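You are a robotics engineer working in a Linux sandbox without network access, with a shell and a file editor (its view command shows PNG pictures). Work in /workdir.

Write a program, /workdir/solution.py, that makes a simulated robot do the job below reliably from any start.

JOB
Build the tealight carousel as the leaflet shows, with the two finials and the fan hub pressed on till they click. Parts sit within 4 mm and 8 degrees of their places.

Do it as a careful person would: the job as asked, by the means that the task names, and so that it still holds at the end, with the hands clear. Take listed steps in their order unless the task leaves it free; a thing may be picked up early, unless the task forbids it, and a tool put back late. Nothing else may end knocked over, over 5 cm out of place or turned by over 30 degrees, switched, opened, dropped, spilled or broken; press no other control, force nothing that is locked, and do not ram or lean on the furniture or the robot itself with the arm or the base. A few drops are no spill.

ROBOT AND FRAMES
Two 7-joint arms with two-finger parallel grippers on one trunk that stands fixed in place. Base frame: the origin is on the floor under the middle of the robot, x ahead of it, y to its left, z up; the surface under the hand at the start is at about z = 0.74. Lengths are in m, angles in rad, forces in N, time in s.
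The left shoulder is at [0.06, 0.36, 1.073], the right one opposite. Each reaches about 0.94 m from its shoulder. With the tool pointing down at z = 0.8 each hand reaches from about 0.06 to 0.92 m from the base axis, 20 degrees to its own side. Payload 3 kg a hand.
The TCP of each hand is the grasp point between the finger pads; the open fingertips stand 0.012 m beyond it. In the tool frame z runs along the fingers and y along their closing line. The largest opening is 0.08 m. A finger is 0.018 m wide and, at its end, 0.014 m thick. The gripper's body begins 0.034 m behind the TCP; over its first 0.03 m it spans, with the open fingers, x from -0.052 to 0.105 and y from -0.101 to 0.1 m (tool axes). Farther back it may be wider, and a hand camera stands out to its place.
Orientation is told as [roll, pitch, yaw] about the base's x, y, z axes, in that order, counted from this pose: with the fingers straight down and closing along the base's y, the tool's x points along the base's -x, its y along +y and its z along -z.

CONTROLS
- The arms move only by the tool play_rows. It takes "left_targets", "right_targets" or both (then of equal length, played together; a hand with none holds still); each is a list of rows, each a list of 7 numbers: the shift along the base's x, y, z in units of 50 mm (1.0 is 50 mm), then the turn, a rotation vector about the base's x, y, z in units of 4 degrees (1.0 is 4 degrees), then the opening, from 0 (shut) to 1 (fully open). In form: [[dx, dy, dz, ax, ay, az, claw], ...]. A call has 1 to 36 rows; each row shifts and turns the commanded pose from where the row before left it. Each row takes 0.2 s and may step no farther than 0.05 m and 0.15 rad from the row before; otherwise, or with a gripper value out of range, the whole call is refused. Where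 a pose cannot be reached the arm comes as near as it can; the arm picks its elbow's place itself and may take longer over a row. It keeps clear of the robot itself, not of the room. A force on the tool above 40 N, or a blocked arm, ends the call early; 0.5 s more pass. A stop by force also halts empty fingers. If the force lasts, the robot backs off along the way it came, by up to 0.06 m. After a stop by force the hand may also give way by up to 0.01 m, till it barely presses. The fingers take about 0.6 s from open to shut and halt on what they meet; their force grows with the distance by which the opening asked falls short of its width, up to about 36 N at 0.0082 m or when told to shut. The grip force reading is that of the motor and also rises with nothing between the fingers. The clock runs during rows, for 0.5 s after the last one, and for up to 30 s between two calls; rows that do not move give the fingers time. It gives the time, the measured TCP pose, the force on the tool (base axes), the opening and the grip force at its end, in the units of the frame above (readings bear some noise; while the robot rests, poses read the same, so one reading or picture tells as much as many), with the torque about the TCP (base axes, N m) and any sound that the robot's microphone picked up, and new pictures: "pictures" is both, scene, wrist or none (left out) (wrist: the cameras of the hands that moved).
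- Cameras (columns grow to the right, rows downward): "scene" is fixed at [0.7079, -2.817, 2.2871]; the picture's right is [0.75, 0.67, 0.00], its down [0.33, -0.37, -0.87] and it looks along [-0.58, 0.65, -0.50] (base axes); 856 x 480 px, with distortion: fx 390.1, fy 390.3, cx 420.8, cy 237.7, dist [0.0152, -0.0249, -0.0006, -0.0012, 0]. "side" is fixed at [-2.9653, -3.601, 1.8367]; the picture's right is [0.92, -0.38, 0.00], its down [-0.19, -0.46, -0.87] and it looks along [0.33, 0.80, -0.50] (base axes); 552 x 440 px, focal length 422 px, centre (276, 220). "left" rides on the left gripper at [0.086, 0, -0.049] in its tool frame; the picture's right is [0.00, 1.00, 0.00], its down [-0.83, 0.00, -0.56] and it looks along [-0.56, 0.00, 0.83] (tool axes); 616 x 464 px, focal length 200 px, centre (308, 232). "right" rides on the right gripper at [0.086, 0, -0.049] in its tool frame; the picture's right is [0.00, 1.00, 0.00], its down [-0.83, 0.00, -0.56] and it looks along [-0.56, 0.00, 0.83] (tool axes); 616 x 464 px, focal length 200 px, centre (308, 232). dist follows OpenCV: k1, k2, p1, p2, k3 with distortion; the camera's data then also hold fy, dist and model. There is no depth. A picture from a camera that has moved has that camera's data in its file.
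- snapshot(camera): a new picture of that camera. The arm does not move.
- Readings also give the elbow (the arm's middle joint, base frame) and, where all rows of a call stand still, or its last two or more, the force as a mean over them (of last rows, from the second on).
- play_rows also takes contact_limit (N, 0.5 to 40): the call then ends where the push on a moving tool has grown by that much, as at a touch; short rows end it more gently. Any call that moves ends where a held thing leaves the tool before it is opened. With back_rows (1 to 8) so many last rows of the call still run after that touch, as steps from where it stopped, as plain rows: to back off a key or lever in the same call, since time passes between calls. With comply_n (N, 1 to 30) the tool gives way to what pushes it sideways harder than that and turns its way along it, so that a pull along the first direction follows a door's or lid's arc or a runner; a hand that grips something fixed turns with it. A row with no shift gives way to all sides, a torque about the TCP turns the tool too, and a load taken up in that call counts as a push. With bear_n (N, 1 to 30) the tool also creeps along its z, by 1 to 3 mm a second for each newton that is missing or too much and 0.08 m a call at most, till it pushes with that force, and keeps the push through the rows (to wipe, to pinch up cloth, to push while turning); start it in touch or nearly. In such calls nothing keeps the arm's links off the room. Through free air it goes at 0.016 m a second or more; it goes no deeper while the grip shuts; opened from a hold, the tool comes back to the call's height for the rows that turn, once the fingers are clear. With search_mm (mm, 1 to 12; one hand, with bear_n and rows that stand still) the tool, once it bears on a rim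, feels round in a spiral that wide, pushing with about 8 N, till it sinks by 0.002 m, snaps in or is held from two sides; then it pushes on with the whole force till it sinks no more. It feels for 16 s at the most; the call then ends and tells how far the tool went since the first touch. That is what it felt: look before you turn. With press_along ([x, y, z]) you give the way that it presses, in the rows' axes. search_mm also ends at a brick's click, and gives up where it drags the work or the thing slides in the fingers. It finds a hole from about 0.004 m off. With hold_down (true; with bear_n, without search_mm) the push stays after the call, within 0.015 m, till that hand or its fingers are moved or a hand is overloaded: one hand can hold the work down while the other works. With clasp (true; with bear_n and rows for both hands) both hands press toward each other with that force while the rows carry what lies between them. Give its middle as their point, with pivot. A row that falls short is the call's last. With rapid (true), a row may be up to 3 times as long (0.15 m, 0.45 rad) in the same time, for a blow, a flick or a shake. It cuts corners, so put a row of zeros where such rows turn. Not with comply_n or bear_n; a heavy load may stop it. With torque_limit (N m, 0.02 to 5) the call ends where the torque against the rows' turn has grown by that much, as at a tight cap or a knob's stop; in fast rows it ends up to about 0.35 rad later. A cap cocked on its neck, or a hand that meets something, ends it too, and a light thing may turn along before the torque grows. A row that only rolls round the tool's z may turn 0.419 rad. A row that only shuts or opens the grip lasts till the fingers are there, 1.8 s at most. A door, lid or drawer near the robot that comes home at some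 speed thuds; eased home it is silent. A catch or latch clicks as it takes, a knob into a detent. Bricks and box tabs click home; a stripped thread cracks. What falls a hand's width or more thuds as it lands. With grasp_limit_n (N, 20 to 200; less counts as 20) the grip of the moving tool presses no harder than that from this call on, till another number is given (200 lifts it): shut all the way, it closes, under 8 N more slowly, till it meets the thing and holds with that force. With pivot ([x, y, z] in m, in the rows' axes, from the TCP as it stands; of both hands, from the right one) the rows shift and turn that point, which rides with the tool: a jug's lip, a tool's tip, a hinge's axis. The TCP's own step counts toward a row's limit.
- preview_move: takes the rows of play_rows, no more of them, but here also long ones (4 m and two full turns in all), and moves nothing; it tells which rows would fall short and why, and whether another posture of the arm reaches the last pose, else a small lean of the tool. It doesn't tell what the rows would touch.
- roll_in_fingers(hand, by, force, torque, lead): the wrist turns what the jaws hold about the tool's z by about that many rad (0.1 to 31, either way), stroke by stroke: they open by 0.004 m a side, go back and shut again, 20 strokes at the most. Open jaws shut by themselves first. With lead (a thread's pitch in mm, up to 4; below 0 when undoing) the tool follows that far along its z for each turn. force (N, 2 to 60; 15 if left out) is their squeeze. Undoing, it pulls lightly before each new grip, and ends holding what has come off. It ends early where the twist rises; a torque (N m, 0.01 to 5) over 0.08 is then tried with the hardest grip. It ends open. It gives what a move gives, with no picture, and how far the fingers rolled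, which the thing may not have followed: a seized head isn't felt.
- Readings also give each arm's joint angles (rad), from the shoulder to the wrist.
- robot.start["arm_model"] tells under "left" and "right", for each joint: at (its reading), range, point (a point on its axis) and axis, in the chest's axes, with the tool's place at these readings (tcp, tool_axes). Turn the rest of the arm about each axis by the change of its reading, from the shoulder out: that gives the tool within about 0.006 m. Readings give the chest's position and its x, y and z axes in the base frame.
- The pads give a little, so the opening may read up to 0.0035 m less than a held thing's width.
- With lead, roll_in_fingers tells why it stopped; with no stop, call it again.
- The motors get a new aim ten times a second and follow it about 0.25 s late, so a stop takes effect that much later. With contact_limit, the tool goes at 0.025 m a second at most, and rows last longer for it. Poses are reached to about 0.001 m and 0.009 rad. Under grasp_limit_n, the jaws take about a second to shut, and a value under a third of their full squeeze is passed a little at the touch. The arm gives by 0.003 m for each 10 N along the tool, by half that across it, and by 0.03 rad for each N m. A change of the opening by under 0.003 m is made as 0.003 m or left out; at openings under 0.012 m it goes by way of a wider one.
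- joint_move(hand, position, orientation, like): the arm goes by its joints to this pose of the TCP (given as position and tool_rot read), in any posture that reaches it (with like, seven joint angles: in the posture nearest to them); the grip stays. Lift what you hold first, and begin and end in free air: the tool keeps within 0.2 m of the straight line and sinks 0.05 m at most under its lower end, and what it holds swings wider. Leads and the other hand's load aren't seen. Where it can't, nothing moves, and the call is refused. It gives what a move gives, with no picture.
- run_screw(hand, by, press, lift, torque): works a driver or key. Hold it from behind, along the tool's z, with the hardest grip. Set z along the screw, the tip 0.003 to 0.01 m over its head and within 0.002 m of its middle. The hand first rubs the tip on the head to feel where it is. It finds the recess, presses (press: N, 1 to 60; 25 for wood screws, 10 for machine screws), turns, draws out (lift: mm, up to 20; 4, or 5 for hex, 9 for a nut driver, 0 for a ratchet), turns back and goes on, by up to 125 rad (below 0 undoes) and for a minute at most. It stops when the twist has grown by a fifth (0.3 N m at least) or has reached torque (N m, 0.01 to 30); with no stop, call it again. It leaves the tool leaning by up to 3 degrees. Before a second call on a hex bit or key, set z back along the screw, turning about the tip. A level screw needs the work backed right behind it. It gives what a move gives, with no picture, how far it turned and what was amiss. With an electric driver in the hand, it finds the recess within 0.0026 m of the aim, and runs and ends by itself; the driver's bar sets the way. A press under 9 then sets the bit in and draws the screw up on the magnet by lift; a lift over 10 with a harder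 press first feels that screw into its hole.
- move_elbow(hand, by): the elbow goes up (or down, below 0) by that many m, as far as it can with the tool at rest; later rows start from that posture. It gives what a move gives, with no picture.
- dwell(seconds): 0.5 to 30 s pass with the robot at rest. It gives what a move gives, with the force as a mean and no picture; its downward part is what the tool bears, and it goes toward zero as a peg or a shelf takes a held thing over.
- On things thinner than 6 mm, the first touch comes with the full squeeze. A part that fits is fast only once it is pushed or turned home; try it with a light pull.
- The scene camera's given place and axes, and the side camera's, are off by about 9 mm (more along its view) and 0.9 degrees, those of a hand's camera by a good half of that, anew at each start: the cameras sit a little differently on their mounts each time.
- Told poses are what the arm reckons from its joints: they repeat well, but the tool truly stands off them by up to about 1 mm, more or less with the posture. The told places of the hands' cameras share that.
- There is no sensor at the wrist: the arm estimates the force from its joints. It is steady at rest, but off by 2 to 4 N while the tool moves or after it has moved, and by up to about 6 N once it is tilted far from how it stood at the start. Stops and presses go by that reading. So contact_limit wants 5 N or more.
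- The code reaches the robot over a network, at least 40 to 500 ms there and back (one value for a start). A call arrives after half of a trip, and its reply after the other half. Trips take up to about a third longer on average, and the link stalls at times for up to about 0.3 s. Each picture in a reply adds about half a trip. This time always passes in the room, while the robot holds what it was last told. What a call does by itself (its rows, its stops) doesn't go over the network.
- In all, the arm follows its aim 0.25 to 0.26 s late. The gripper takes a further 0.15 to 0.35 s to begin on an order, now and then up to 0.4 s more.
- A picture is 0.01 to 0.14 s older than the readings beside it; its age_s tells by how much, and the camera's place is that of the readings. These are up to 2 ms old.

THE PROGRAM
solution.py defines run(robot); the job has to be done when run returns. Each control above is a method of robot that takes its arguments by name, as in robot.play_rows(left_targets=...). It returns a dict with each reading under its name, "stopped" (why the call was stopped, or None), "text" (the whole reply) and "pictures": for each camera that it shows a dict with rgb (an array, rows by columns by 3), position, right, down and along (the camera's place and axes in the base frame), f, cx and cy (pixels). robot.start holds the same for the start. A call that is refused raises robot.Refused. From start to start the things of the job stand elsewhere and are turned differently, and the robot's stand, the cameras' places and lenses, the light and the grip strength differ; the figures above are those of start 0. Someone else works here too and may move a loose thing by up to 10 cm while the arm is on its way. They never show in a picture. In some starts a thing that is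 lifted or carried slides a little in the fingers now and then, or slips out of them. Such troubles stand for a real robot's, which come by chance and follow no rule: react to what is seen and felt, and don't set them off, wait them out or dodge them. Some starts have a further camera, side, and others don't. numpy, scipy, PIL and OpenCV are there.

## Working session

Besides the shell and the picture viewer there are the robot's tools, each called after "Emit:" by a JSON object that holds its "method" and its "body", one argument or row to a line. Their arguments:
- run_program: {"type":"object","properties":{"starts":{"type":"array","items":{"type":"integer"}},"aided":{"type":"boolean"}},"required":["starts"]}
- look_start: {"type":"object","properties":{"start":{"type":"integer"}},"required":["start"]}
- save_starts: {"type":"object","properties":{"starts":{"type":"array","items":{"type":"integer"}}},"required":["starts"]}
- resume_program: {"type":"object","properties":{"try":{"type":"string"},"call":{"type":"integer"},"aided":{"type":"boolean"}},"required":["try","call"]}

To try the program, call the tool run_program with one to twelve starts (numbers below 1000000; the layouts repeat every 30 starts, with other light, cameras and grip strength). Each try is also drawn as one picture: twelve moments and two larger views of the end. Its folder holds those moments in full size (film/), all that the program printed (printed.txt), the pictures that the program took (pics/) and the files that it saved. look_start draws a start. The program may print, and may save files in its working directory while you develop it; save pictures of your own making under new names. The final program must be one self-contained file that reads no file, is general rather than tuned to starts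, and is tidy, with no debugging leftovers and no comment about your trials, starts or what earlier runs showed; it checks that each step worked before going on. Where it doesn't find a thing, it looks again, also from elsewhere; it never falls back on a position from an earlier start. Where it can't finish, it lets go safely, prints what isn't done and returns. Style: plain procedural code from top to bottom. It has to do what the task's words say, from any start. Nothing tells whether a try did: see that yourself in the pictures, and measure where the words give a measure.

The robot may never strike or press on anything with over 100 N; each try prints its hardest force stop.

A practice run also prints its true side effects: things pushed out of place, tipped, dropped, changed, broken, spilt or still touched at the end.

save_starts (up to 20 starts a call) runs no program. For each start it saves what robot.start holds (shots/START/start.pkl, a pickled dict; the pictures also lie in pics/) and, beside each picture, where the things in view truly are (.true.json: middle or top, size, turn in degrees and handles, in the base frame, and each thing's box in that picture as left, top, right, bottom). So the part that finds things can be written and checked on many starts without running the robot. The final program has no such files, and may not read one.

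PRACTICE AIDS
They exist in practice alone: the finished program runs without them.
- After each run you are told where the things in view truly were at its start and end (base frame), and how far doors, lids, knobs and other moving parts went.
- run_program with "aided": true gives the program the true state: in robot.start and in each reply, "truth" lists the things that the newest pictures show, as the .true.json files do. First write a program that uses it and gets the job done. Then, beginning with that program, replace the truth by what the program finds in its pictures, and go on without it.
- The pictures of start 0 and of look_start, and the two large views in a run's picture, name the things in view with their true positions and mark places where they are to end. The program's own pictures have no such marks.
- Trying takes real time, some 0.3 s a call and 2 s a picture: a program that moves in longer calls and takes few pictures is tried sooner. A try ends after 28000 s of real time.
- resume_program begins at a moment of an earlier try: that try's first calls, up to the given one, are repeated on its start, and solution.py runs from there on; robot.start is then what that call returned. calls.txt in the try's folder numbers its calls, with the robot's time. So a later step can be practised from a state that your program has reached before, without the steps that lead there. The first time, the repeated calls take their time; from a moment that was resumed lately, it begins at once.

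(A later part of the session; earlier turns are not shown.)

```bash
cd /workdir && cat src/f_survey.py src/g_grasp.py
```

```text
# ---------------------------------------------------------------- finding the kit

# How many there are of each part and how high its middle stands over the table in the tray (mm).
KIT = {"hub": (1, 33), "finial": (2, 25), "tree": (3, 38), "turntable": (1, 27), "pillar": (2, 75), "beam": (1, 30),
       "vane": (6, 36), "tealight": (4, 25)}
LOOK_ALIKE = [{"base", "beam"}, {"turntable", "pillar", "vane"}]
# Views for calibrating: yaw from the arm's bearing, lean, roll, and the camera's distance and height from the base.
BASE_VIEWS = [(0, 0, 0, 0.10, 0.27), (-80, 0, 0, 0.06, 0.20), (0, 0, 20, 0.06, 0.20), (80, 0, 0, 0.06, 0.20),
              (0, 25, 0, 0.14, 0.16), (0, -20, 0, 0.0, 0.22)]
# Views of each side of the table: the camera's place from the base's middle, yaw and lean.
SIDE_VIEWS = {
    "left": [((-0.30, 0.20, 0.15), 0, -20), ((-0.08, 0.04, 0.18), 70, 0), ((-0.03, 0.22, 0.20), 0, 0),
             ((0.06, 0.40, 0.20), -90, 0), ((0.23, 0.22, 0.21), -165, 0)],
    "right": [((-0.18, -0.25, 0.22), 0, 0), ((-0.05, -0.52, 0.22), 60, 0), ((0.0, -0.28, 0.24), -45, 0)],
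}


def white_of(pixels):
    """The colour of the lighter half of the grey among these pixels."""
    grey = pixels[np.ptp(np.log(pixels + 5), axis=1) < 0.25]
    return np.median(grey[grey.sum(axis=1) >= np.median(grey.sum(axis=1))], axis=0)


def balance(hand, views, points):
    """Sets the hand's white from the grey that its views show at these points."""
    pixels = [project(view, points) for view in views]
    ARMS[hand]["white"] = white_of(np.vstack(
        [sample(view["rgb"], each)[sample(view["free"], each) > 0.99] for view, each in zip(views, pixels)]))
    for view in views:
        view.update(white=np.float32(ARMS[hand]["white"]), maps={})


def find_base():
    """Finds the base and the leaflet roughly, at first from where the hands stand."""
    table = lattice([0.58, 0, STATE["table"]], [0.26, 0.4, 0], 0.01)
    for attempt in range(3):
        views = []
        for hand, side in zip(HANDS, (1, -1)):
            if attempt:
                move(hand, frame([0.25 + 0.15 * attempt, side * 0.2, 1.1], -side * 15) @ FINGERS_DOWN)
            views.append(view_here(hand))
            balance(hand, views[-1:], table)
        base, score = find_flat(views, "base", table + 0.02 * UP, [-90])
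        behind = lattice(base[:3, 3] + [0.18, 0, -0.02], [0.09, 0.16, 0], 0.01)
        leaflet, shown = find_flat(views, "leaflet", behind, range(-9, 10, 3))
        if score > 0.35 and shown > 0.15:
            STATE["things"] += [dict(kind="base", pose=base, host=None), dict(kind="leaflet", pose=leaflet, host=None)]
            return True
    return False


def calibrate(hand):
    """Finds the hand camera's white and its true place on the hand by looking at the base. Gives the views."""
    base = known("base")[0]
    views = []
    for extra in (0.0, 0.03):
        bearing = heading(base["pose"][:3, 3] - SHOULDERS[hand])
        for turn, lean, roll, back, height in BASE_VIEWS:
            place = base["pose"][:3, 3] - (back + extra) * toward(bearing + turn) + (height + extra) * UP
            place[2] = max(place[2], STATE["table"] + 0.235) if turn or roll else place[2]
            views += look_from(hand, camera_at(place, bearing + turn, lean, roll))
        if len(views) < 4:
            continue
        balance(hand, views, apply(base["pose"], ring(120, -20)))
        start = find_flat(views[:1], "base", lattice(base["pose"][:3, 3], [0.12, 0.12, 0], 0.008), [-90])[0]
        ARMS[hand]["mount"], pose, good = solve_mount(views, start)
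        if good > 0.5:
            base["pose"], STATE["table"] = pose, pose[2, 3] - 0.02
            return [aim_view(view, ARMS[hand]["mount"]) for view in views]
    return []


def seek(views, kind, centre, reach):
    """Looks in the views for those of a kind that are missing, upright at first, and notes the ones that it finds."""
    count, height = KIT[kind]
    alike = {"leaflet", kind}.union(*(group for group in LOOK_ALIKE if kind in group))
    for tumbled in (False, True):
        places = lattice([*centre[:2], STATE["table"] + (25 if tumbled else height) * MM], [*reach, 0.02], 0.004)
        while views and len(known(kind)) < count:
            hidden = [corners for thing in STATE["things"] if thing["kind"] in alike for corners in corners_of(thing)]
            found = find_parts([masked(view, hidden) for view in views], kind, places, count - len(known(kind)), tumbled)
            if not found:
                break
            for thing in found:
                thing["host"] = next((place["host"] for place in free_places(kind) if sits_at(thing, place["pose"])), None)
                STATE["things"].append(thing)


def find_leaflet(views):
    behind = lattice(known("base")[0]["pose"][:3, 3] + [0.18, 0, -0.02], [0.09, 0.16, 0], 0.01)
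    rough = find_flat(views, "leaflet", behind, range(-9, 10, 3))[0]
    known("leaflet")[0]["pose"] = fit(views, PARTS["leaflet"], rough, [8, 8, 0, 0, 0, 3])[0]


def find_support(thing, views):
    """Finds the base or a tray within a hand's width of where it is thought to be."""
    part, pose = as_seen(thing), thing["pose"]
    views = [masked(view, corners_of(known("leaflet")[0])) for view in unhidden(views, thing)]
    yaws = heading(pose[:, 0]) + np.arange(-15, 16, 3)
    rough = find_flat(views, thing["kind"], lattice(pose[:3, 3], [0.12, 0.12, 0], 0.01), yaws)[0]
    if thing["kind"] == "base":
        rough[:3, :3] = pose[:3, :3]
        rough = fit(views, dict(part, holes=[]), rough, [8, 8, 0, 0, 0, 0], (14, 7, 3))[0]
        rough = spin_onto_holes(views, part, rough) if len(part["holes"]) > 2 else rough
        pose, good = fit(views, part, rough, [2, 2, 0, 0, 0, 2])
    else:
        pose, good = max((fit(views, part, shifted(rough, by), [8, 8, 0, 0, 0, 3], (14, 7, 3, 2))
                          for by in lattice([0, 0, 0], [0.02, 0.02, 0], 0.02)), key=lambda result: result[1])
    note("support", thing["kind"], round(good, 2), step_between(thing["pose"], pose) / [MM, MM, MM, 1, 1, 1])  #DEV
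    if good > 0.25:
        carry_along(thing, pose)


def survey(hand, views):
    """Finds the tray on the hand's side and the parts on and round it."""
    middle, side = known("base")[0]["pose"][:3, 3], 1 if hand == "left" else -1
    for place, yaw, lean in SIDE_VIEWS[hand]:
        views = views + look_from(hand, camera_at(middle + place, yaw, lean))
    for kind in KIT:
        if (kind in ("beam", "vane", "tealight")) == (hand == "left"):
            seek(views, kind, middle + [0, side * 0.3, 0], [0.3, 0.28])
    tray = dict(kind="rack" if hand == "left" else "tray", pose=frame(middle + [-0.03, side * 0.28, -0.002]), host=None)
    find_support(tray, views)
    STATE["things"].append(tray)
    note("survey", hand, len(views), {kind: len(known(kind)) for kind in KIT})  #DEV
    record("survey", tray, views, tray["pose"], 0)  #DEV


def look_round(centre):
    """Views of a place from several sides, by the nearer hand unless the other one holds a part."""
    hand = min(HANDS, key=lambda each: (not ARMS[each]["held"], norm(centre - SHOULDERS[each])))
    if not ARMS[hand]["held"]:
        ARMS[hand]["opening"] = 0.08
    bearing = heading(centre - SHOULDERS[hand]) + WRIST_MIDDLE[hand]
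    place = np.r_[centre[:2], STATE["table"] + 0.21]
    return [view for yaw in bearing + np.array([-135, -45, 45, 135])
            for view in look_from(hand, camera_at(place - 0.11 * toward(yaw), yaw))]


def review(views):
    """Checks all that is known against the views, and forgets the parts that are no longer there."""
    for thing in others(*(ARMS[hand]["held"] for hand in HANDS)):
        if views and thing["kind"] != "leaflet" and not in_place(thing, views):
            if thing["kind"] in KIT:
                forget(thing)
            else:
                find_support(thing, views)


def all_found():
    return all(len(known(kind)) == count for kind, (count, _) in KIT.items())


def search(centre):
    """Checks what lies round a place, and looks there and then ever farther from it for the parts that are missing."""
    sweep = lattice(known("base")[0]["pose"][:3, 3] + [-0.03, 0, 0], [0.11, 0.44, 0], 0.22)
    for place in [centre, *sweep[np.argsort(norm(sweep - centre, axis=1))]]:
        views = look_round(place)
        review(views)
        for kind in KIT:
            seek(views, kind, place, [0.2, 0.2])
        note("searched", place, len(views), {kind: len(known(kind)) for kind in KIT})  #DEV
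        record("search", known("base")[0], views, known("base")[0]["pose"], 0)  #DEV
        if all_found():
            break


def take_stock():
    """Finds the base, calibrates both cameras on it and finds the parts. Tells if the work can begin."""
    if not find_base():
        return False
    seen = []
    for hand in ("right", "left"):
        views = calibrate(hand)
        if not views:
            return False
        seen += views
        find_leaflet(seen)
        survey(hand, views)
    if not all_found():
        search(known("base")[0]["pose"][:3, 3])
    return True


# ---------------------------------------------------------------- choosing a grasp

# Where the pads take each part, how wide it is there, and how far it goes into its place (mm).
GRIPS = {"tealight": ((0, 0, 12), 38, 7), "turntable": ((0, 0, 113), 5.4, 14), "tree": ((0, 0, 12.5), 23, 8),
         "pillar": ((0, 0, 86), 17.5, 14), "beam": ((0, 0, 7), 24, 37), "finial": ((0, 0, 5.5), 15, 8),
         "hub": ((0, 0, 18), 58, 8), "vane": ((14, 0, 5.5), 10, 10)}
LEANS = [0] + [side * lean for lean in (8, 15, 22, 30, 38, 46, 55, 65) for side in (1, -1)]
# The tilts at which a part may be set down to be taken anew: it then stands, or falls upright or onto its rim.
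RELEASES = {"tealight": (0, 15, 30, 45, 90, 105), "hub": (0, 90), "finial": (0, 15), "tree": (0,)}
UNREACHABLE = {hand: [] for hand in HANDS}


def opening_for(kind):
    return round((GRIPS[kind][1] + 12) * MM, 3)


def entry_of(kind):
    return GRIPS[kind][2] * MM


def grasps(kind, tumbled):
    """Tool poses in a part's frame, each with its cost; more of them for a part that has fallen over."""
    period = PARTS[kind]["period"] or 15
    return [(abs(lean) / 25 + depth / 20 + lower / 20,
             frame(MM * (GRIPS[kind][0] - lower * UP), spin, lean) @ FINGERS_DOWN @ frame([0, 0, -depth * MM]))
            for spin in range(0, period, 180 if period >= 180 else 15)
            for lean in (range(-135, 136, 5) if tumbled else LEANS) for depth in (3.5, 6.5, 9.5)
            for lower in ((0, 3, 6) if tumbled and kind == "tealight" else (0,))]


def spare_places(thing):
    """Clear spots on the base and the trays, with the part more upright than now or, at more cost, just as it lies."""
    kind, now = thing["kind"], tilt(thing["pose"])
    corners = np.vstack([each for _, each in PARTS[kind]["pieces"]])
    middle = (corners.min(axis=0) + corners.max(axis=0)) / 2
    room = solid([turned(*((norm(corners - middle, axis=1).max() / MM + 15, z) for z in (4, 60)))])
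    spots = [known("base")[0]["pose"][:3, 3]] + [
        spot for tray in known("tray") + known("rack")
        for spot in apply(tray["pose"], block(range(-100, 101, 50), range(-80, 81, 80), [0]))]
    spots = [spot for spot in spots if gap(room, frame(spot), others(thing)) > 0.001]
    places = []
    for slant in [each for each in RELEASES.get(kind, ()) if each < now - 10] + [now]:
        for pose in alike(kind, thing["pose"])[::1 if PARTS[kind]["period"] else 24]:
            righted = nudged(pose, np.r_[-pose[:3, 3], (now - slant) * toward(heading(pose[:3, 2]) - 90)])
            for each in (frame(yaw=yaw) @ righted for yaw in range(0, 360, 20)):
                foot = np.r_[apply(each, middle)[:2], apply(each, corners)[:, 2].min()]
                places += [dict(cost=slant / 45 + (slant == now), pose=shifted(each, spot - foot), host=None)
                           for spot in spots]
    return places


def strains(hand, tools):
    """How awkward each of these tool poses is for the arm."""
    lean, length, turn = 180 - tilt(tools), stretch(hand, tools), twist(hand, tools)
    barred = (lean > 75) | (length < FOLDED) | (length > STRETCHED) | (turn > 150)
    barred |= (tools[:, 2, :3] @ np.vstack(PALM[:-1]).T).min(axis=1) + tools[:, 2, 3] < STATE["table"] + 0.005
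    for pose in UNREACHABLE[hand]:
        barred |= (norm(tools[:, :, 3] - pose[:, 3], axis=1) < 0.01) & (norm(tools - pose, axis=(1, 2)) < 0.3)
    cost = (turn / 180) ** 2 + (lean / 60) ** 2 + 8 * np.abs(length - np.clip(length, 0.25, 0.57))
    return np.where(barred, np.inf, cost)


def crowding(tool, opening, things):
    """How tight the open hand's way straight down to a pose is."""
    total = 0
    for lift in (0, 0.008, 0.025, 0.05, 0.09):
        for shape, least in ((fingers(opening), 1.4 * MM), (solid_of("palm"), 5 * MM)):
            room = gap(shape, raised(tool, lift), things)
            if room < least:
                return np.inf
            total += 0.4 * least * (1 / room - 1 / FAR)
    return total


def easiest(tools, costs, opening, things):
    """Which of the tool poses is the cheapest when its crowding is added, and what it costs."""
    best, bound = None, np.inf
    for index in np.argsort(costs):
        if costs[index] + 0.5 >= bound:
            break
        cost = costs[index] + crowding(tools[index], opening, things)
        if cost < bound:
            best, bound = index, cost
    return best, bound


def choose(thing, targets):
    """The hand, the thing's pose and the grasp with which it best gets to one of the targets, and that target."""
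    kind, options = thing["kind"], []
    sources, places = np.array(alike(kind, thing["pose"])), np.array([target["pose"] for target in targets])
    extra = np.array([target["cost"] for target in targets])
    for cost, grasp in grasps(kind, tilt(thing["pose"]) > 10):
        for hand in HANDS:
            taking = strains(hand, sources @ grasp) + cost + (0.1 if hand != STATE["hand"] else 0)
            giving = strains(hand, places @ grasp) + extra
            options.append((taking.min() + giving.min(), hand, grasp, taking, giving))
    best, bound = None, np.inf
    for least, hand, grasp, taking, giving in sorted(options, key=lambda option: option[0]):
        if least + 1.0 >= bound:
            break
        source, first = easiest(sources @ grasp, taking, opening_for(kind), STATE["things"])
        if first + giving.min() < bound:
            target, second = easiest(places @ grasp, giving, opening_for(kind), others(thing))
            if first + second < bound:
                best, bound = (hand, sources[source], grasp, targets[target]), first + second
    note("choose", kind, round(bound, 2), *(best and (best[0], coordinates(best[0], best[1] @ best[2]), coordinates(best[0], best[3]["pose"] @ best[2])) or ()))  #DEV
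    return best


def plan(thing, targets):
    """A choice of hand, grasp and target that the robot says it can reach."""
    for _ in range(12):
        choice = choose(thing, targets) if targets else None
        if choice is None:
            break
        hand, source, grasp, target = choice
        park(HANDS[1 - HANDS.index(hand)])
        raise_elbow(hand)
        poses = [aim_of(hand)]
        for tool in (source @ grasp, target["pose"] @ grasp):
            poses += way(hand, poses[-1], tool, tool[2, 3] + 0.1)
            if not feasible(hand, poses):
                UNREACHABLE[hand].append(tool)
                break
        else:
            return choice
    return None
```

```bash
cd /workdir && cat src/h_job.py x/common.py
```

```text
# ---------------------------------------------------------------- building

# The pins that stand out of the beam and take the parts that click, in those parts' frames.
PINS = {"finial": dict(pieces=[("beech", turned((3.9, 1), (3.9, 7), (3.1, 8)))], holes=[]),
        "hub": dict(pieces=[("brass", turned((2.7, -16), (2.7, 7), (1.9, 8)))], holes=[])}
SETBACKS = 10


def holding(hand):
    held = ARMS[hand]["held"]
    return held is not None and abs(STATE["reply"][hand + "_width"] + 0.001 - held["width"]) < 0.003


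def inspect(hand, view):
    """Measures how the held part lies in the fingers, in which it may slide down or swing. Tells if it could."""
    held, tool = ARMS[hand]["held"], view["tool"]
    plumb = tool @ frame(pitch=np.degrees(np.arctan2(-tool[2, 0], -tool[2, 2])))
    pose, good = measure([view], PARTS[held["kind"]], tool @ held["hold"], [0.3, 1, 4, 1, 8, 1], plumb)
    note("inspect", held["kind"], round(good, 2), (step_between(held["hold"], inv(tool) @ pose) / [MM, MM, MM, 1, 1, 1]).round(1))  #DEV
    record("inspect", held, [view], pose, good)  #DEV
    if good > 0.3:
        held.update(hold=inv(tool) @ pose, pose=pose)
    return good > 0.3 and holding(hand)


def let_go(hand):
    """Opens the fingers and takes them up and off the part."""
    held = ARMS[hand]["held"]
    held["pose"] = tool_now(hand) @ held["hold"]
    grip(hand, max(opening_for(held["kind"]), min(STATE["reply"][hand + "_width"] + 0.01, 0.08)))
    ARMS[hand]["held"] = None
    move(hand, raised(aim_of(hand), 0.035), stride=0.006)


def pick(hand, thing, grasp):
    """Takes a part out of where it lies. Tells if it is in the hand."""
    kind, tool = thing["kind"], thing["pose"] @ grasp
    ARMS[hand]["opening"] = opening_for(kind)
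    views = look_from(hand, tool @ frame([-0.07, 0.02, -0.06])) + look_from(hand, raised(tool, 0.04))
    if not views or not locate(thing, views):
        return False
    tool = thing["pose"] @ grasp
    if not travel(hand, raised(tool, 0.03)) or move(hand, tool, stride=0.005, contact_limit=7)["stopped"]:
        note("pick blocked")  #DEV
        move(hand, raised(aim_of(hand), 0.04), stride=0.01)
        return False
    hold = inv(grasp)
    hold[[0, 2], 3] = (inv(tool_now(hand)) @ thing["pose"])[[0, 2], 3]
    thing.update(hold=hold, width=round(GRIPS[kind][1] * MM, 3))
    ARMS[hand]["held"] = thing
    grip(hand, 0)
    if holding(hand):
        move(hand, raised(aim_of(hand), min(entry_of(kind), 0.014) + 0.008), stride=0.004)
    if not holding(hand):
        let_go(hand)
    return holding(hand)


def press(hand, force, rows, **options):
    """Pushes the held part down. Tells if it clicked."""
    heard = play(hand, [aim_of(hand)] * rows, bear_n=force, press_along=[0, 0, -1], **options).get("heard", "")
    return "snap" in heard or "click" in heard


def insert(hand, goal):
    """Lowers the held part into its place and presses it home. Tells if it got there."""
    kind = ARMS[hand]["held"]["kind"]
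    deep_enough = goal[2, 3] + (0.0045 if kind in PINS else 0.0025)
    clicked = press(hand, 10, 30 if kind == "beam" else 18)
    note("inserted", kind, (tool_now(hand)[:3, 3] - goal[:3, 3]) / MM)  #DEV
    if holding(hand) and not clicked and tool_now(hand)[2, 3] > deep_enough:
        clicked = press(hand, 10, 10, search_mm=3)
        note("felt", (tool_now(hand)[:3, 3] - goal[:3, 3]) / MM)  #DEV
    if not holding(hand) or not clicked and tool_now(hand)[2, 3] > deep_enough:
        return False
    if kind in PINS and not (clicked or any(press(hand, force, 12) for force in (15, 20, 25, 30, 34))):
        print("No click was heard from the", kind)
    return True


def sight_place(kind, host, spot, views):
    """Measures where the held part has to go; None if what it goes on is not there."""
    if kind in PINS:
        beam = known("beam")[0]
        place = host["pose"] @ spot
        place = frame(place[:3, 3] if host is beam else beam["pose"][:3, 3] + 29 * MM * UP, heading(place[:, 0]))
        views = unhidden(views, beam, *known("pillar"), *known("turntable"))
        pose, good = fit(views, PINS[kind], place, [2, 2, 0, 0, 0, 0], (7, 4, 3, 2))
        note("pin", round(good, 2), (pose[:3, 3] - place[:3, 3]) / MM)  #DEV
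        record("pin", ARMS[views[-1]["hand"]]["held"], views, pose, good)  #DEV
        if good > 0.4 and apart(pose, place) < 0.004:
            return pose
        return place if in_place(beam, views) else None
    if kind != "beam":
        return host["pose"] @ spot if locate(host, views) else None
    if not all([locate(thing, views) for thing in known("pillar") + known("turntable")]):
        return None
    first, second = (apply(pillar["pose"], 112 * MM * UP) for pillar in known("pillar"))
    yaw = heading((host["pose"] @ spot)[:, 0])
    note("pins", first, second, "tip", apply(known("turntable")[0]["pose"], 0.13 * UP), norm(first - second))  #DEV
    return frame((first + second) / 2 - 17 * MM * UP, yaw + wrapped(heading(second - first) - yaw, 180))


def put(hand, host, spot):
    """Fits the held part at a spot on its host and lets go of it. Tells if it went in."""
    thing, place, views = ARMS[hand]["held"], host["pose"] @ spot, []
    kind, entry = thing["kind"], entry_of(thing["kind"])
    for aside in (0.045, -0.045) if kind == "beam" else (0.04,):
        if holding(hand):
            views += look_from(hand, raised(place, entry) @ inv(thing["hold"]) @ frame([-0.04, aside, -0.035]))
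    for above in (0.03, 0.007):
        if not (holding(hand) and travel(hand, raised(place, entry + above) @ inv(thing["hold"]))):
            return False
        views.append(view_here(hand))
        place = sight_place(kind, host, spot, views) if inspect(hand, views[-1]) else None
        if place is None:
            return False
    goal = place @ inv(thing["hold"])
    if kind == "beam":
        tip = apply(known("turntable")[0]["pose"], 0.13 * UP)
        move(hand, shifted(goal, np.r_[(tip - place[:3, 3])[:2], entry + 0.003]), stride=0.01, still=1)
        move(hand, raised(goal, 0.022), stride=0.003, contact_limit=8)
    else:
        move(hand, raised(goal, entry + 0.003), stride=0.01, still=1)
    note("over", (step_between(goal, tool_now(hand)) / [MM, MM, MM, 1, 1, 1]).round(1))  #DEV
    if not (holding(hand) and insert(hand, goal)):
        move(hand, raised(aim_of(hand), entry + 0.015), stride=0.004)
        return False
    let_go(hand)
    thing.update(host=host, pose=host["pose"] @ spot if kind in ("beam", "pillar") else place)
    return True


def set_down(hand, place):
    """Lowers the held part to a place till it touches, and lets go of it."""
    held = ARMS[hand]["held"]
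    if holding(hand) and travel(hand, raised(place, 0.03) @ inv(held["hold"])):
        inspect(hand, view_here(hand))
    if holding(hand):
        down = (place @ inv(held["hold"]))[2, 3] - aim_of(hand)[2, 3] - 0.002
        move(hand, raised(aim_of(hand), down), stride=0.004, contact_limit=6)
    let_go(hand)


def carry_over(hand, thing, grasp, target):
    """Takes a part to its target. Tells if it then sits in its place on the carousel."""
    host, tool = target["host"], thing["pose"] @ grasp
    if not pick(hand, thing, grasp):
        UNREACHABLE[hand].append(tool)
        return False
    if host is None:
        set_down(hand, target["pose"])
        return False
    source, spot = thing["pose"], inv(host["pose"]) @ target["pose"]
    for _ in range(3):
        if put(hand, host, spot):
            return in_place(thing, [view_here(hand)])
        if not holding(hand):
            break
        review(look_round(known("base")[0]["pose"][:3, 3]))
        if not any(host is each for each in STATE["things"]):
            break
    UNREACHABLE[hand].append(tool)
    set_down(hand, source)
    return False


def next_move(kind):
    """The part to take next and the plan for it: to its place if possible, else to where it can be taken anew."""
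    loose = sorted((thing for thing in known(kind) if not thing["host"]), key=lambda thing: tilt(thing["pose"]) // 10)
    for direct in (True, False):
        for thing in loose:
            choice = plan(thing, free_places(kind) if direct else spare_places(thing))
            if choice:
                return thing, choice
    return None, None


def wanting():
    """The kinds of which not all are in their places, in the leaflet's order."""
    return [kind for kind in STEPS if sum(bool(thing["host"]) for thing in known(kind)) < KIT[kind][0]]


def build():
    """Fits part after part in the leaflet's order. After a setback it looks round and goes on from what it sees."""
    setbacks = {kind: 0 for kind in STEPS}
    while wanting() and setbacks[wanting()[0]] < SETBACKS:
        kind = wanting()[0]
        checkpoint(kind)  #DEV
        thing, choice = next_move(kind)
        if choice is None:
            setbacks[kind] += SETBACKS // 2
            for poses in UNREACHABLE.values():
                poses.clear()
            search(known("base")[0]["pose"][:3, 3])
            continue
        hand, thing["pose"], grasp, target = choice
        if not carry_over(hand, thing, grasp, target):
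            setbacks[kind] += 1
            say("setback", kind, "at call", len(LOG) + OFFSET[0], "shunt" if target["host"] is None else "")  #DEV
            forget(thing)
            search(middle_of(thing))
        elif not wanting():
            setbacks[kind] += 1
            search(known("base")[0]["pose"][:3, 3])


def run(robot):
    STATE.update(robot=robot, reply=robot.start)
    if take_stock():
        build()
    for hand in HANDS:
        park(hand)
    print("Not done: " + ", ".join(wanting()) if wanting() else "The carousel is built.")


import pickle, base64, copy, time, traceback
LOG, SHOTS, CHECKS, VIEWS = [], [], {}, []
NOTES = open("notes.txt", "w")
OFFSET = [0]
T0 = time.time()
def note(*a):
    print(*[np.round(x, 4).tolist() if isinstance(x, np.ndarray) else x for x in a], file=NOTES, flush=True)
def say(*a):
    note("SAY", *a); print(*a)
class Spy:
    def __init__(self, robot):
        self.robot = robot; self.start = robot.start; self.Refused = robot.Refused
    def __getattr__(self, name):
        def call(**k):
            try:
                r = getattr(self.robot, name)(**k)
            except self.Refused as e:
                note("  refused", name, e); raise
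            if name in ("play_rows", "joint_move", "move_elbow"):
                h = "left" if "left_targets" in k or k.get("hand") == "left" else "right"
                extra = {a: b for a, b in r.items() if not a.startswith(("left_", "right_", "chest")) and "allow a turn" not in a and "head pan" not in a and "stops so far" not in a and a not in ("time", "stopped", "text", "pictures", "truth", "head pan tilt")}
                note("  #%d" % (len(LOG) + 1 + OFFSET[0]), name[0], h[0], len(k.get(h + "_targets", [])), {a: b for a, b in k.items() if "targets" not in a and a != "pictures"} or "",
                     "t=%.1f" % r["time"], r[h + "_position"], np.degrees(r[h + "_tool_rot"]).round(1), "F", np.array(r[h + "_ft_force"]).round(1), "w", r[h + "_width"], r[h + "_grip_force"], r["stopped"] or "", extra or "", r[h + "_elbow"] if name == "move_elbow" else "", "PIC%d" % len(VIEWS) if r.get("pictures") else "")
            elif "fall short" in r.get("text", ""):
                note("  preview", r["text"][:300].replace("\n", " "))
            LOG.append({**r, "pictures": {c: {a: b for a, b in p.items() if a != "rgb"} for c, p in r.get("pictures", {}).items()}})
            return r
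        return call
plain_view = make_view
def make_view(*a):
    view = plain_view(*a)
    view["index"] = len(VIEWS)
    VIEWS.append(len(LOG) - 1)
    return view
def record(tag, thing, views, pose, good):
    things = copy.deepcopy((STATE["things"], ARMS))
    SHOTS.append(dict(tag=tag, call=len(LOG) + OFFSET[0], thing=[k for k, t in enumerate(STATE["things"]) if t is thing], kind=thing["kind"], views=[v["index"] for v in views], pose=pose, good=good, state=things))
def checkpoint(tag):
    n = len(LOG) + OFFSET[0]
    note("CHECKPOINT", n, tag, "real %.0f" % (time.time() - T0))
    CHECKS[n] = pickle.dumps((ARMS, {k: v for k, v in STATE.items() if k not in ("robot", "views", "reply")}))
plain_stock = take_stock
def take_stock():
    if not RESUME:
        return plain_stock()
    arms, state = pickle.loads(base64.b64decode(RESUME[1]))
    OFFSET[0] = RESUME[0]
    ARMS.update(arms); STATE.update(state)
    return True
plain_run = run
def run(robot):
    try:
        plain_run(Spy(robot))
    except Exception:
        note(traceback.format_exc()); print(traceback.format_exc()[-600:])
    finally:
        pickle.dump(LOG, open("log.pkl", "wb"))
        pickle.dump(dict(shots=SHOTS, checks=CHECKS, things=STATE["things"], arms=ARMS), open("state.pkl", "wb"))
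```

```bash
cd /workdir && cat nv.py rv.py; ls runs | tail -30; ls runs/018_start70 | head; grep -n "SAY\|CHECKPOINT" runs/018_start70/notes.txt | head -60
```

```text
#!/usr/bin/env python3
# nv.py RUN from to : notes between calls, compact
import sys,re
run,a,b=sys.argv[1],int(sys.argv[2]),int(sys.argv[3]); n=0
for l in open(f'/workdir/runs/{run}/notes.txt'):
    m=re.match(r'  #(\d+)',l)
    if m: n=int(m.group(1))
    if a<=n<=b and not re.match(r'(left|right|chest|the )',l):
        l=re.sub(r'stopped in row (\d+) \(\w+ hand\): the force on the tool changed.*',r'STOP\1',l.rstrip())
        print(l.replace(', ',' ').replace("'",'')[:200])
#!/usr/bin/env python3
# rv.py RUN [kind[:tag] | a-b] [size] [cols]: overlays of the fits
from dev import *
def load(run):
    st=pickle.load(open(f'runs/{run}/state.pkl','rb')); log=pickle.load(open(f'runs/{run}/log.pkl','rb'))
    rs=[r for r in log if r['pictures']]
    for h in HANDS:
        files=sorted(glob.glob(f'runs/{run}/pics/*_{h}.png'),key=lambda f:int(f.split('/')[-1].split('_')[0]))
        mine=[r for r in rs if h in r['pictures']]
        for r,f in zip(mine,files[len(files)-len(mine):]): r['pictures'][h]['file']=f
    return st,rs
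def view_of(rs,k,arms):
    r=rs[k]; h=list(r['pictures'])[0]; p=r['pictures'][h]
    p['rgb']=cv2.imread(p['file'])[:,:,::-1].copy()
    v=make_view(r,p,h,arms[h]['mount'],arms[h]['white']); v['index']=k
    return v
def setup(sh,rs):
    import copy
    th,arms=copy.deepcopy(sh['state']); STATE['things']=th; ARMS.update(arms); STATE['table']=known('base')[0]['pose'][2,3]-.02
    return [view_of(rs,k,arms) for k in sh['views']],(th[sh['thing'][0]] if sh['thing'] else None)
if __name__=='__main__':
    run=sys.argv[1]; sel=sys.argv[2]; size=int(sys.argv[3]) if len(sys.argv)>3 else 400; cols=int(sys.argv[4]) if len(sys.argv)>4 else 4
    st,rs=load(run); ims=[]
    for i,sh in enumerate(st['shots']):
        if sel[0].isdigit():
            a,b=map(int,sel.split('-'))
            if not a<=sh['call']<=b: continue
        elif sh['kind']!=sel.split(':')[0] or (':' in sel and sh['tag']!=sel.split(':')[1]): continue
        views,thing=setup(sh,rs)
        if sh['tag']=='locate': views=unhidden(views,thing)
        for v in views:
            try: im=draw(v,[(PARTS[sh['kind']],sh['pose'])],size,15)
            except Exception as e: continue
            cv2.putText(im,f"{i} #{sh['call']} {sh['tag']} v{v['index']} {sh['good']:.2f}",(3,14),0,0.5,(0,255,0),1); ims.append(im)
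    mont(ims[:24],'v/r.png',cols)
010_start1
010_start10
010_start5
011_start1
011_start10
012_start1
013_start1
013_start10
014_start1
014_start10
015_start10
016_start10
017_start34
017_start35
017_start36
017_start39
017_start40
017_start41
017_start43
017_start47
017_start48
017_start50
018_start62
018_start63
018_start65
018_start66
018_start67
018_start68
018_start70
018_start71
calls.txt
film
film.png
log.pkl
notes.txt
pics
printed.txt
solution.py
state.pkl
70:CHECKPOINT 65 tealight real 106
105:CHECKPOINT 89 tealight real 132
141:CHECKPOINT 114 tealight real 152
177:CHECKPOINT 139 tealight real 173
211:SAY setback tealight at call 163 shunt
252:CHECKPOINT 175 tealight real 215
289:CHECKPOINT 199 turntable real 236
327:CHECKPOINT 226 tree real 264
365:CHECKPOINT 251 tree real 303
402:CHECKPOINT 275 tree real 342
443:CHECKPOINT 303 pillar real 382
479:CHECKPOINT 328 pillar real 406
519:CHECKPOINT 356 beam real 448
767:SAY setback beam at call 457 
821:CHECKPOINT 469 beam real 626
1063:SAY setback beam at call 570 
1121:CHECKPOINT 582 beam real 815
1173:CHECKPOINT 610 finial real 842
1207:CHECKPOINT 635 finial real 869
1241:CHECKPOINT 660 hub real 895
1274:CHECKPOINT 686 vane real 925
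1311:CHECKPOINT 710 vane real 946
1348:CHECKPOINT 734 vane real 967
1385:CHECKPOINT 758 vane real 988
1421:CHECKPOINT 783 vane real 1014
1458:CHECKPOINT 807 vane real 1037
2159:CHECKPOINT 962 tealight real 1255
2170:SAY setback tealight at call 972 shunt
2611:CHECKPOINT 1082 tealight real 1458
2616:SAY setback tealight at call 1088 shunt
3166:CHECKPOINT 1209 tealight real 1728
3172:SAY setback tealight at call 1217 
3948:CHECKPOINT 1338 tealight real 2173
4728:CHECKPOINT 1474 tealight real 2701
```

```bash
cd /workdir && ./nv.py 018_start70 356 460 | cut -c1-170 | head -150
```

```text
  #356 p r 2  t=806.1 [0.4429 0.029 0.8808] [-0.3 -0.7 83.1] F [-0.3 -1.1 -1.0] w 0.0296 0.2    PIC86
   shown 83 0.63
CHECKPOINT 356 beam real 448
choose beam 1.08 left [0.4364 0.3341 0.78 0.2024 0.0 0.0] [0.4287 0.109 0.8679 -81.5685 0.0 0.0]
  #357 p r 29  t=813.3 [0.3308 -0.5512 1.0503] [0.1 -0.1 0.0] F [0.0 0.0 0.7] w 0.0296 0.1
  #358 m r 0 {hand: right by: 0.2} t=814.8 [0.3313 -0.5508 1.0502] [0.1 0.0 0.1] F [0.6 -0.1 -0.6] w 0.0296 0.0  {right hand out of reach approached as far as the arm can
  #359 m l 0 {hand: left by: 0.2} t=816.2 [0.3301 0.5503 1.0493] [0.1 0.0 -0.1] F [-1.1 -0.3 1.2] w 0.0296 0.1  {left hand out of reach approached as far as the arm can: 
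  #363 p l 22  t=823.1 [0.5058 0.3541 0.841] [-0.3 0.2 0.5] F [0.0 -0.9 0.3] w 0.0356 0.1
  #364 p l 2  t=824.5 [0.506 0.3545 0.8408] [-0.4 0.2 0.6] F [-0.2 -0.9 0.0] w 0.0356 0.1    PIC87
  #366 p l 8  t=827.9 [0.4371 0.3335 0.8199] [-0.1 0.0 0.3] F [-1.0 -0.2 3.3] w 0.0356 0.1
  #367 p l 2  t=829.2 [0.4371 0.3338 0.82] [-0.1 0.0 0.3] F [-0.8 -0.1 3.1] w 0.0356 0.0    PIC88
locate beam 2 0.8 [0.0 0.8 0.3 0.0 0.0 0.1] [0.4364 0.3348 0.7668] tilt 0.0
   shown 348 0.81
   shown 210 0.91
  #368 p l 5  t=831.5 [0.4365 0.3345 0.81] [0.0 0.0 0.3] F [-0.1 -1.0 1.6] w 0.0356 0.0
  #369 p l 6 {contact_limit: 7} t=833.7 [0.4361 0.3351 0.7802] [0.0 0.0 0.4] F [-0.7 -0.5 1.4] w 0.0356 0.1
  #370 p l 2  t=835.4 [0.4359 0.335 0.7802] [0.0 0.0 0.3] F [-0.8 -0.4 1.4] w 0.0232 26.8
  #371 p l 6  t=837.6 [0.4354 0.335 0.8023] [0.0 0.0 0.3] F [-0.1 0.2 -0.4] w 0.0232 26.9
  #373 p l 21  t=843.8 [0.4784 0.0763 0.9396] [0.1 0.1 -81.4] F [0.1 -0.5 -0.8] w 0.0232 28.1
  #374 p l 2  t=845.1 [0.4785 0.0765 0.9397] [0.1 0.1 -81.4] F [0.2 -0.4 -1.0] w 0.0232 26.9    PIC89
  #376 p l 7  t=848.2 [0.3905 0.0634 0.9407] [-0.1 0.0 -81.6] F [0.2 -0.7 -0.5] w 0.0232 26.3
  #377 p l 2  t=849.7 [0.3906 0.0634 0.9407] [0.0 0.0 -81.6] F [0.1 -0.6 -0.5] w 0.0232 27.9    PIC90
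  #378 p l 6  t=852.1 [0.4289 0.1099 0.9345] [-0.1 0.0 -81.6] F [-0.6 -0.3 -0.4] w 0.0232 26.7
  #379 p l 2  t=853.5 [0.4287 0.1094 0.9346] [0.0 0.0 -81.6] F [-0.9 -0.4 -0.5] w 0.0232 26.7    PIC91
inspect beam 0.77 [0.3 0.4 -0.3 0.1 -0.3 0.0]
locate pillar 3 0.93 [-0.9 -0.9 0.7 -0.2 0.2 0.0] [0.416 0.1872 0.7601] tilt 0.3
   shown 147 0.91
   shown 0 0.0
locate pillar 3 0.85 [-0.1 -0.2 1.2 -0.1 0.1 -0.0] [0.4403 0.0296 0.7606] tilt 0.1
   shown 97 0.85
   shown 0 0.0
locate turntable 3 0.82 [-0.4 -1.0 0.2 -0.2 1.9 -0.0] [0.4283 0.1088 0.762] tilt 5.8
   shown 128 0.82
   shown 27 0.96
pins [0.4164 0.1877 0.8721] [0.4404 0.0298 0.8726] tip [0.4363 0.1191 0.8914] 0.15973402900598738
  #380 p l 6  t=856.3 [0.4281 0.1088 0.912] [0.2 0.3 -81.6] F [-0.1 -0.4 1.3] w 0.0232 27.0
  #381 p l 2  t=857.7 [0.428 0.1085 0.9121] [0.2 0.2 -81.6] F [-0.3 -0.8 1.4] w 0.0232 27.0    PIC92
inspect beam 0.77 [0.1 0.1 0.2 0.1 0.2 -0.0]
locate pillar 4 0.92 [-0.0 -0.0 0.3 -0.0 0.0 0.0] [0.416 0.1872 0.7603] tilt 0.3
   shown 148 0.9
   shown 0 0.0
locate pillar 4 0.87 [-0.0 0.0 0.3 -0.1 -0.0 -0.0] [0.4403 0.0297 0.7609] tilt 0.2
   shown 98 0.85
   shown 0 0.0
locate turntable 4 0.86 [0.0 -0.0 0.1 -0.0 0.0 0.0] [0.4284 0.1088 0.7621] tilt 5.8
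   shown 160 0.86
   shown 31 0.99
pins [0.4164 0.1877 0.8723] [0.4404 0.03 0.8729] tip [0.4364 0.1192 0.8915] 0.159537727318327
  #382 p l 3  t=859.8 [0.4359 0.1195 0.9086] [0.1 0.2 -81.1] F [-1.1 -1.7 -0.9] w 0.0232 27.1
  #383 p l 8 {contact_limit: 8} t=861.5 [0.4343 0.1166 0.9066] [0.1 0.2 -81.1] F [0.0 -0.6 1.2] w 0.0232 26.6 STOP4
over [6.4 7.9 37.8 0.1 0.0 0.3]
  #384 p l 30 {bear_n: 10 press_along: [0 0 -1]} t=868.5 [0.4358 0.1158 0.9062] [0.1 0.0 -81.1] F [-0.6 -0.7 9.3] w 0.0232 26.6
inserted beam [7.9435 7.1231 37.3619]
  #385 p l 10 {bear_n: 10 press_along: [0 0 -1] search_mm: 3} t=885.8 [0.4373 0.1167 0.9064] [0.3 0.2 -82.3] F [-2.2 -1.3 6.5] w 0.0232 26.8  {left hand out of reach appr
felt [9.4435 8.0231 37.5619]
  #386 p l 14  t=889.6 [0.4369 0.118 0.9568] [0.2 0.2 -81.3] F [-0.1 0.2 -1.8] w 0.0232 27.1
  #388 p l 22  t=895.6 [0.4484 0.0953 0.9305] [-0.1 0.1 146.0] F [-0.2 -0.2 2.5] w 0.0232 26.9
  #389 p l 2  t=897.0 [0.4485 0.0954 0.9305] [-0.1 0.1 146.0] F [0.0 -0.3 3.0] w 0.0232 26.2    PIC93
  #391 p l 16  t=902.0 [0.4424 0.1287 0.9301] [0.2 0.0 -124.4] F [-1.0 -1.4 0.0] w 0.0232 26.8
  #392 p l 2  t=903.3 [0.4423 0.1287 0.93] [0.2 0.1 -124.1] F [-1.4 -1.7 -0.1] w 0.0232 26.7    PIC94
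  #394 p l 16  t=908.3 [0.4085 0.1231 0.9305] [0.1 -0.1 -34.6] F [0.6 -1.2 -0.1] w 0.0232 27.2
  #395 p l 2  t=909.6 [0.4085 0.1231 0.9304] [0.1 -0.1 -34.1] F [1.1 -0.4 0.1] w 0.0232 27.3    PIC95
  #397 p l 16  t=914.7 [0.4149 0.0892 0.9308] [-0.1 -0.1 55.5] F [-0.9 0.1 -0.2] w 0.0232 26.9
  #398 p l 2  t=916.0 [0.4148 0.0892 0.9308] [-0.1 -0.1 55.4] F [-0.7 0.0 -0.3] w 0.0232 26.7    PIC96
   shown 318 0.83
   shown 666 0.35
locate hub 4 0.72 [1.4 -1.2 0.1 0.0 -1.4 0.3] [0.459 -0.0779 0.7581] tilt 1.4
   shown 666 0.73
   shown 47 0.64
   shown 54 0.54
   shown 13 0.1
   shown 20 0.1
   shown 15 0.44
   shown 81 0.68
   shown 201 0.89
   shown 204 0.57
   shown 235 0.36
locate tray 4 0.83 [-0.4 -2.0 1.8 0.0 0.0 0.1] [0.4381 -0.1569 0.7597] tilt 0.0
   shown 231 0.83
   shown 82 0.57
   shown 66 0.63
   shown 61 0.66
   shown 75 0.56
   shown 72 0.63
   shown 51 0.69
   shown 118 0.65
   shown 117 0.59
   shown 111 0.62
   shown 172 0.53
   shown 115 0.32
locate tealight 4 0.77 [0.5 -0.4 2.9 0.0 0.0 -0.0] [0.3794 0.0525 0.7553] tilt 0.0
   shown 118 0.77
  #400 p l 22  t=923.1 [0.4784 0.0769 0.9396] [0.1 0.3 -81.3] F [-0.8 -1.5 0.3] w 0.0232 27.4
  #401 p l 2  t=924.5 [0.4783 0.0769 0.9397] [0.1 0.3 -81.3] F [-0.6 -1.5 0.3] w 0.0232 26.6    PIC97
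  #403 p l 7  t=927.6 [0.3888 0.0634 0.9393] [0.0 0.1 -81.7] F [0.6 -1.0 0.8] w 0.0232 26.7
  #404 p l 2  t=929.0 [0.389 0.0634 0.9393] [0.0 0.1 -81.6] F [0.4 -1.2 0.7] w 0.0232 26.9    PIC98
  #405 p l 6  t=931.5 [0.4276 0.1082 0.9346] [0.0 0.2 -81.6] F [-1.4 0.9 0.3] w 0.0232 26.4
  #406 p l 2  t=932.8 [0.4275 0.1088 0.9347] [0.0 0.1 -81.6] F [-1.1 0.4 0.6] w 0.0232 26.8    PIC99
inspect beam 0.78 [-0.1 -0.1 0.0 0.1 -0.2 0.0]
locate pillar 3 0.94 [0.5 -0.1 0.1 -0.1 -0.1 -0.0] [0.4165 0.1871 0.7604] tilt 0.3
   shown 148 0.94
   shown 0 0.0
locate pillar 3 0.89 [0.2 -0.2 0.0 0.1 0.1 -0.0] [0.4405 0.0295 0.761] tilt 0.2
   shown 99 0.88
   shown 0 0.0
locate turntable 3 0.83 [0.1 -0.1 0.0 0.3 -0.3 -0.0] [0.4285 0.1086 0.7622] tilt 5.3
   shown 134 0.81
   shown 28 0.96
pins [0.4167 0.1877 0.8724] [0.4408 0.0297 0.873] tip [0.4357 0.1183 0.8916] 0.15987365179032628
  #407 p l 6  t=935.4 [0.4279 0.1084 0.9134] [0.3 0.3 -81.3] F [-1.1 0.1 0.7] w 0.0232 26.6
  #408 p l 2  t=936.9 [0.4279 0.1083 0.9132] [0.3 0.3 -81.3] F [-1.0 -0.1 0.8] w 0.0232 26.7    PIC100
inspect beam 0.82 [-0.1 0.2 -0.1 0.2 -0.1 -0.1]
locate pillar 4 0.95 [0.0 -0.0 0.0 -0.0 -0.0 -0.0] [0.4165 0.1871 0.7605] tilt 0.4
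   shown 148 0.94
   shown 0 0.0
locate pillar 4 0.89 [-0.1 0.0 0.0 -0.0 0.0 -0.0] [0.4405 0.0295 0.761] tilt 0.2
   shown 99 0.87
   shown 0 0.0
locate turntable 4 0.85 [0.1 0.0 0.1 -0.0 -0.0 0.0] [0.4286 0.1087 0.7623] tilt 5.3
   shown 168 0.85
   shown 31 1.0
pins [0.4167 0.1877 0.8725] [0.4408 0.0297 0.873] tip [0.4357 0.1184 0.8917] 0.15983990570166517
  #409 p l 3  t=939.1 [0.4347 0.1187 0.9091] [0.7 0.4 -81.3] F [0.5 0.1 0.1] w 0.0232 26.9
  #410 p l 8 {contact_limit: 8} t=940.9 [0.4346 0.1161 0.9069] [0.7 0.4 -81.4] F [-1.3 0.2 2.0] w 0.0232 27.5 STOP4
over [6.6 7.5 38.0 0.1 -0.2 0.1]
  #411 p l 30 {bear_n: 10 press_along: [0 0 -1]} t=947.8 [0.4344 0.1155 0.9065] [0.7 0.1 -81.3] F [-0.1 1.2 10.0] w 0.0232 26.7
inserted beam [6.3838 6.8526 37.6113]
  #412 p l 10 {bear_n: 10 press_along: [0 0 -1] search_mm: 3} t=965.0 [0.4372 0.1161 0.9066] [0.6 0.3 -82.3] F [-1.5 0.5 6.5] w 0.0232 27.2  {the left tool went since the
felt [9.1838 7.4526 37.7113]
  #413 p l 14  t=968.8 [0.4363 0.1166 0.956] [0.6 0.5 -81.5] F [-1.9 0.6 -0.7] w 0.0232 26.8
  #415 p l 22  t=974.8 [0.4479 0.0967 0.9306] [0.0 -0.1 146.0] F [-0.2 0.0 1.0] w 0.0232 27.3
  #416 p l 2  t=976.2 [0.4479 0.0968 0.9305] [0.0 -0.1 145.6] F [-0.6 -0.1 1.9] w 0.0232 27.3    PIC101
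  #418 p l 16  t=981.3 [0.4419 0.1285 0.9304] [-0.1 -0.2 -124.2] F [-0.4 -1.9 0.2] w 0.0232 26.9
  #419 p l 2  t=982.6 [0.4419 0.1286 0.9303] [-0.1 -0.2 -124.3] F [-0.4 -1.9 0.3] w 0.0232 27.6    PIC102
  #421 p l 16  t=987.6 [0.4083 0.1224 0.9305] [0.1 0.0 -34.7] F [0.4 -1.7 -0.1] w 0.0232 27.2
  #422 p l 2  t=988.9 [0.4083 0.1224 0.9304] [0.1 0.0 -34.2] F [-0.1 -0.8 -0.1] w 0.0232 26.9    PIC103
  #424 p l 16  t=993.9 [0.4144 0.0884 0.9302] [0.0 0.1 55.4] F [0.3 -0.5 0.9] w 0.0232 26.9
  #425 p l 2  t=995.2 [0.4143 0.0885 0.9302] [0.0 0.1 55.4] F [0.5 -0.6 0.9] w 0.0232 27.3    PIC104
   shown 314 0.83
   shown 672 0.34
locate hub 4 0.65 [1.6 -0.8 0.4 1.0 -1.9 0.5] [0.4592 -0.0775 0.7584] tilt 2.1
   shown 671 0.66
   shown 47 0.66
   shown 55 0.53
   shown 13 0.1
   shown 21 0.16
   shown 15 0.45
   shown 81 0.69
   shown 203 0.82
   shown 201 0.64
```

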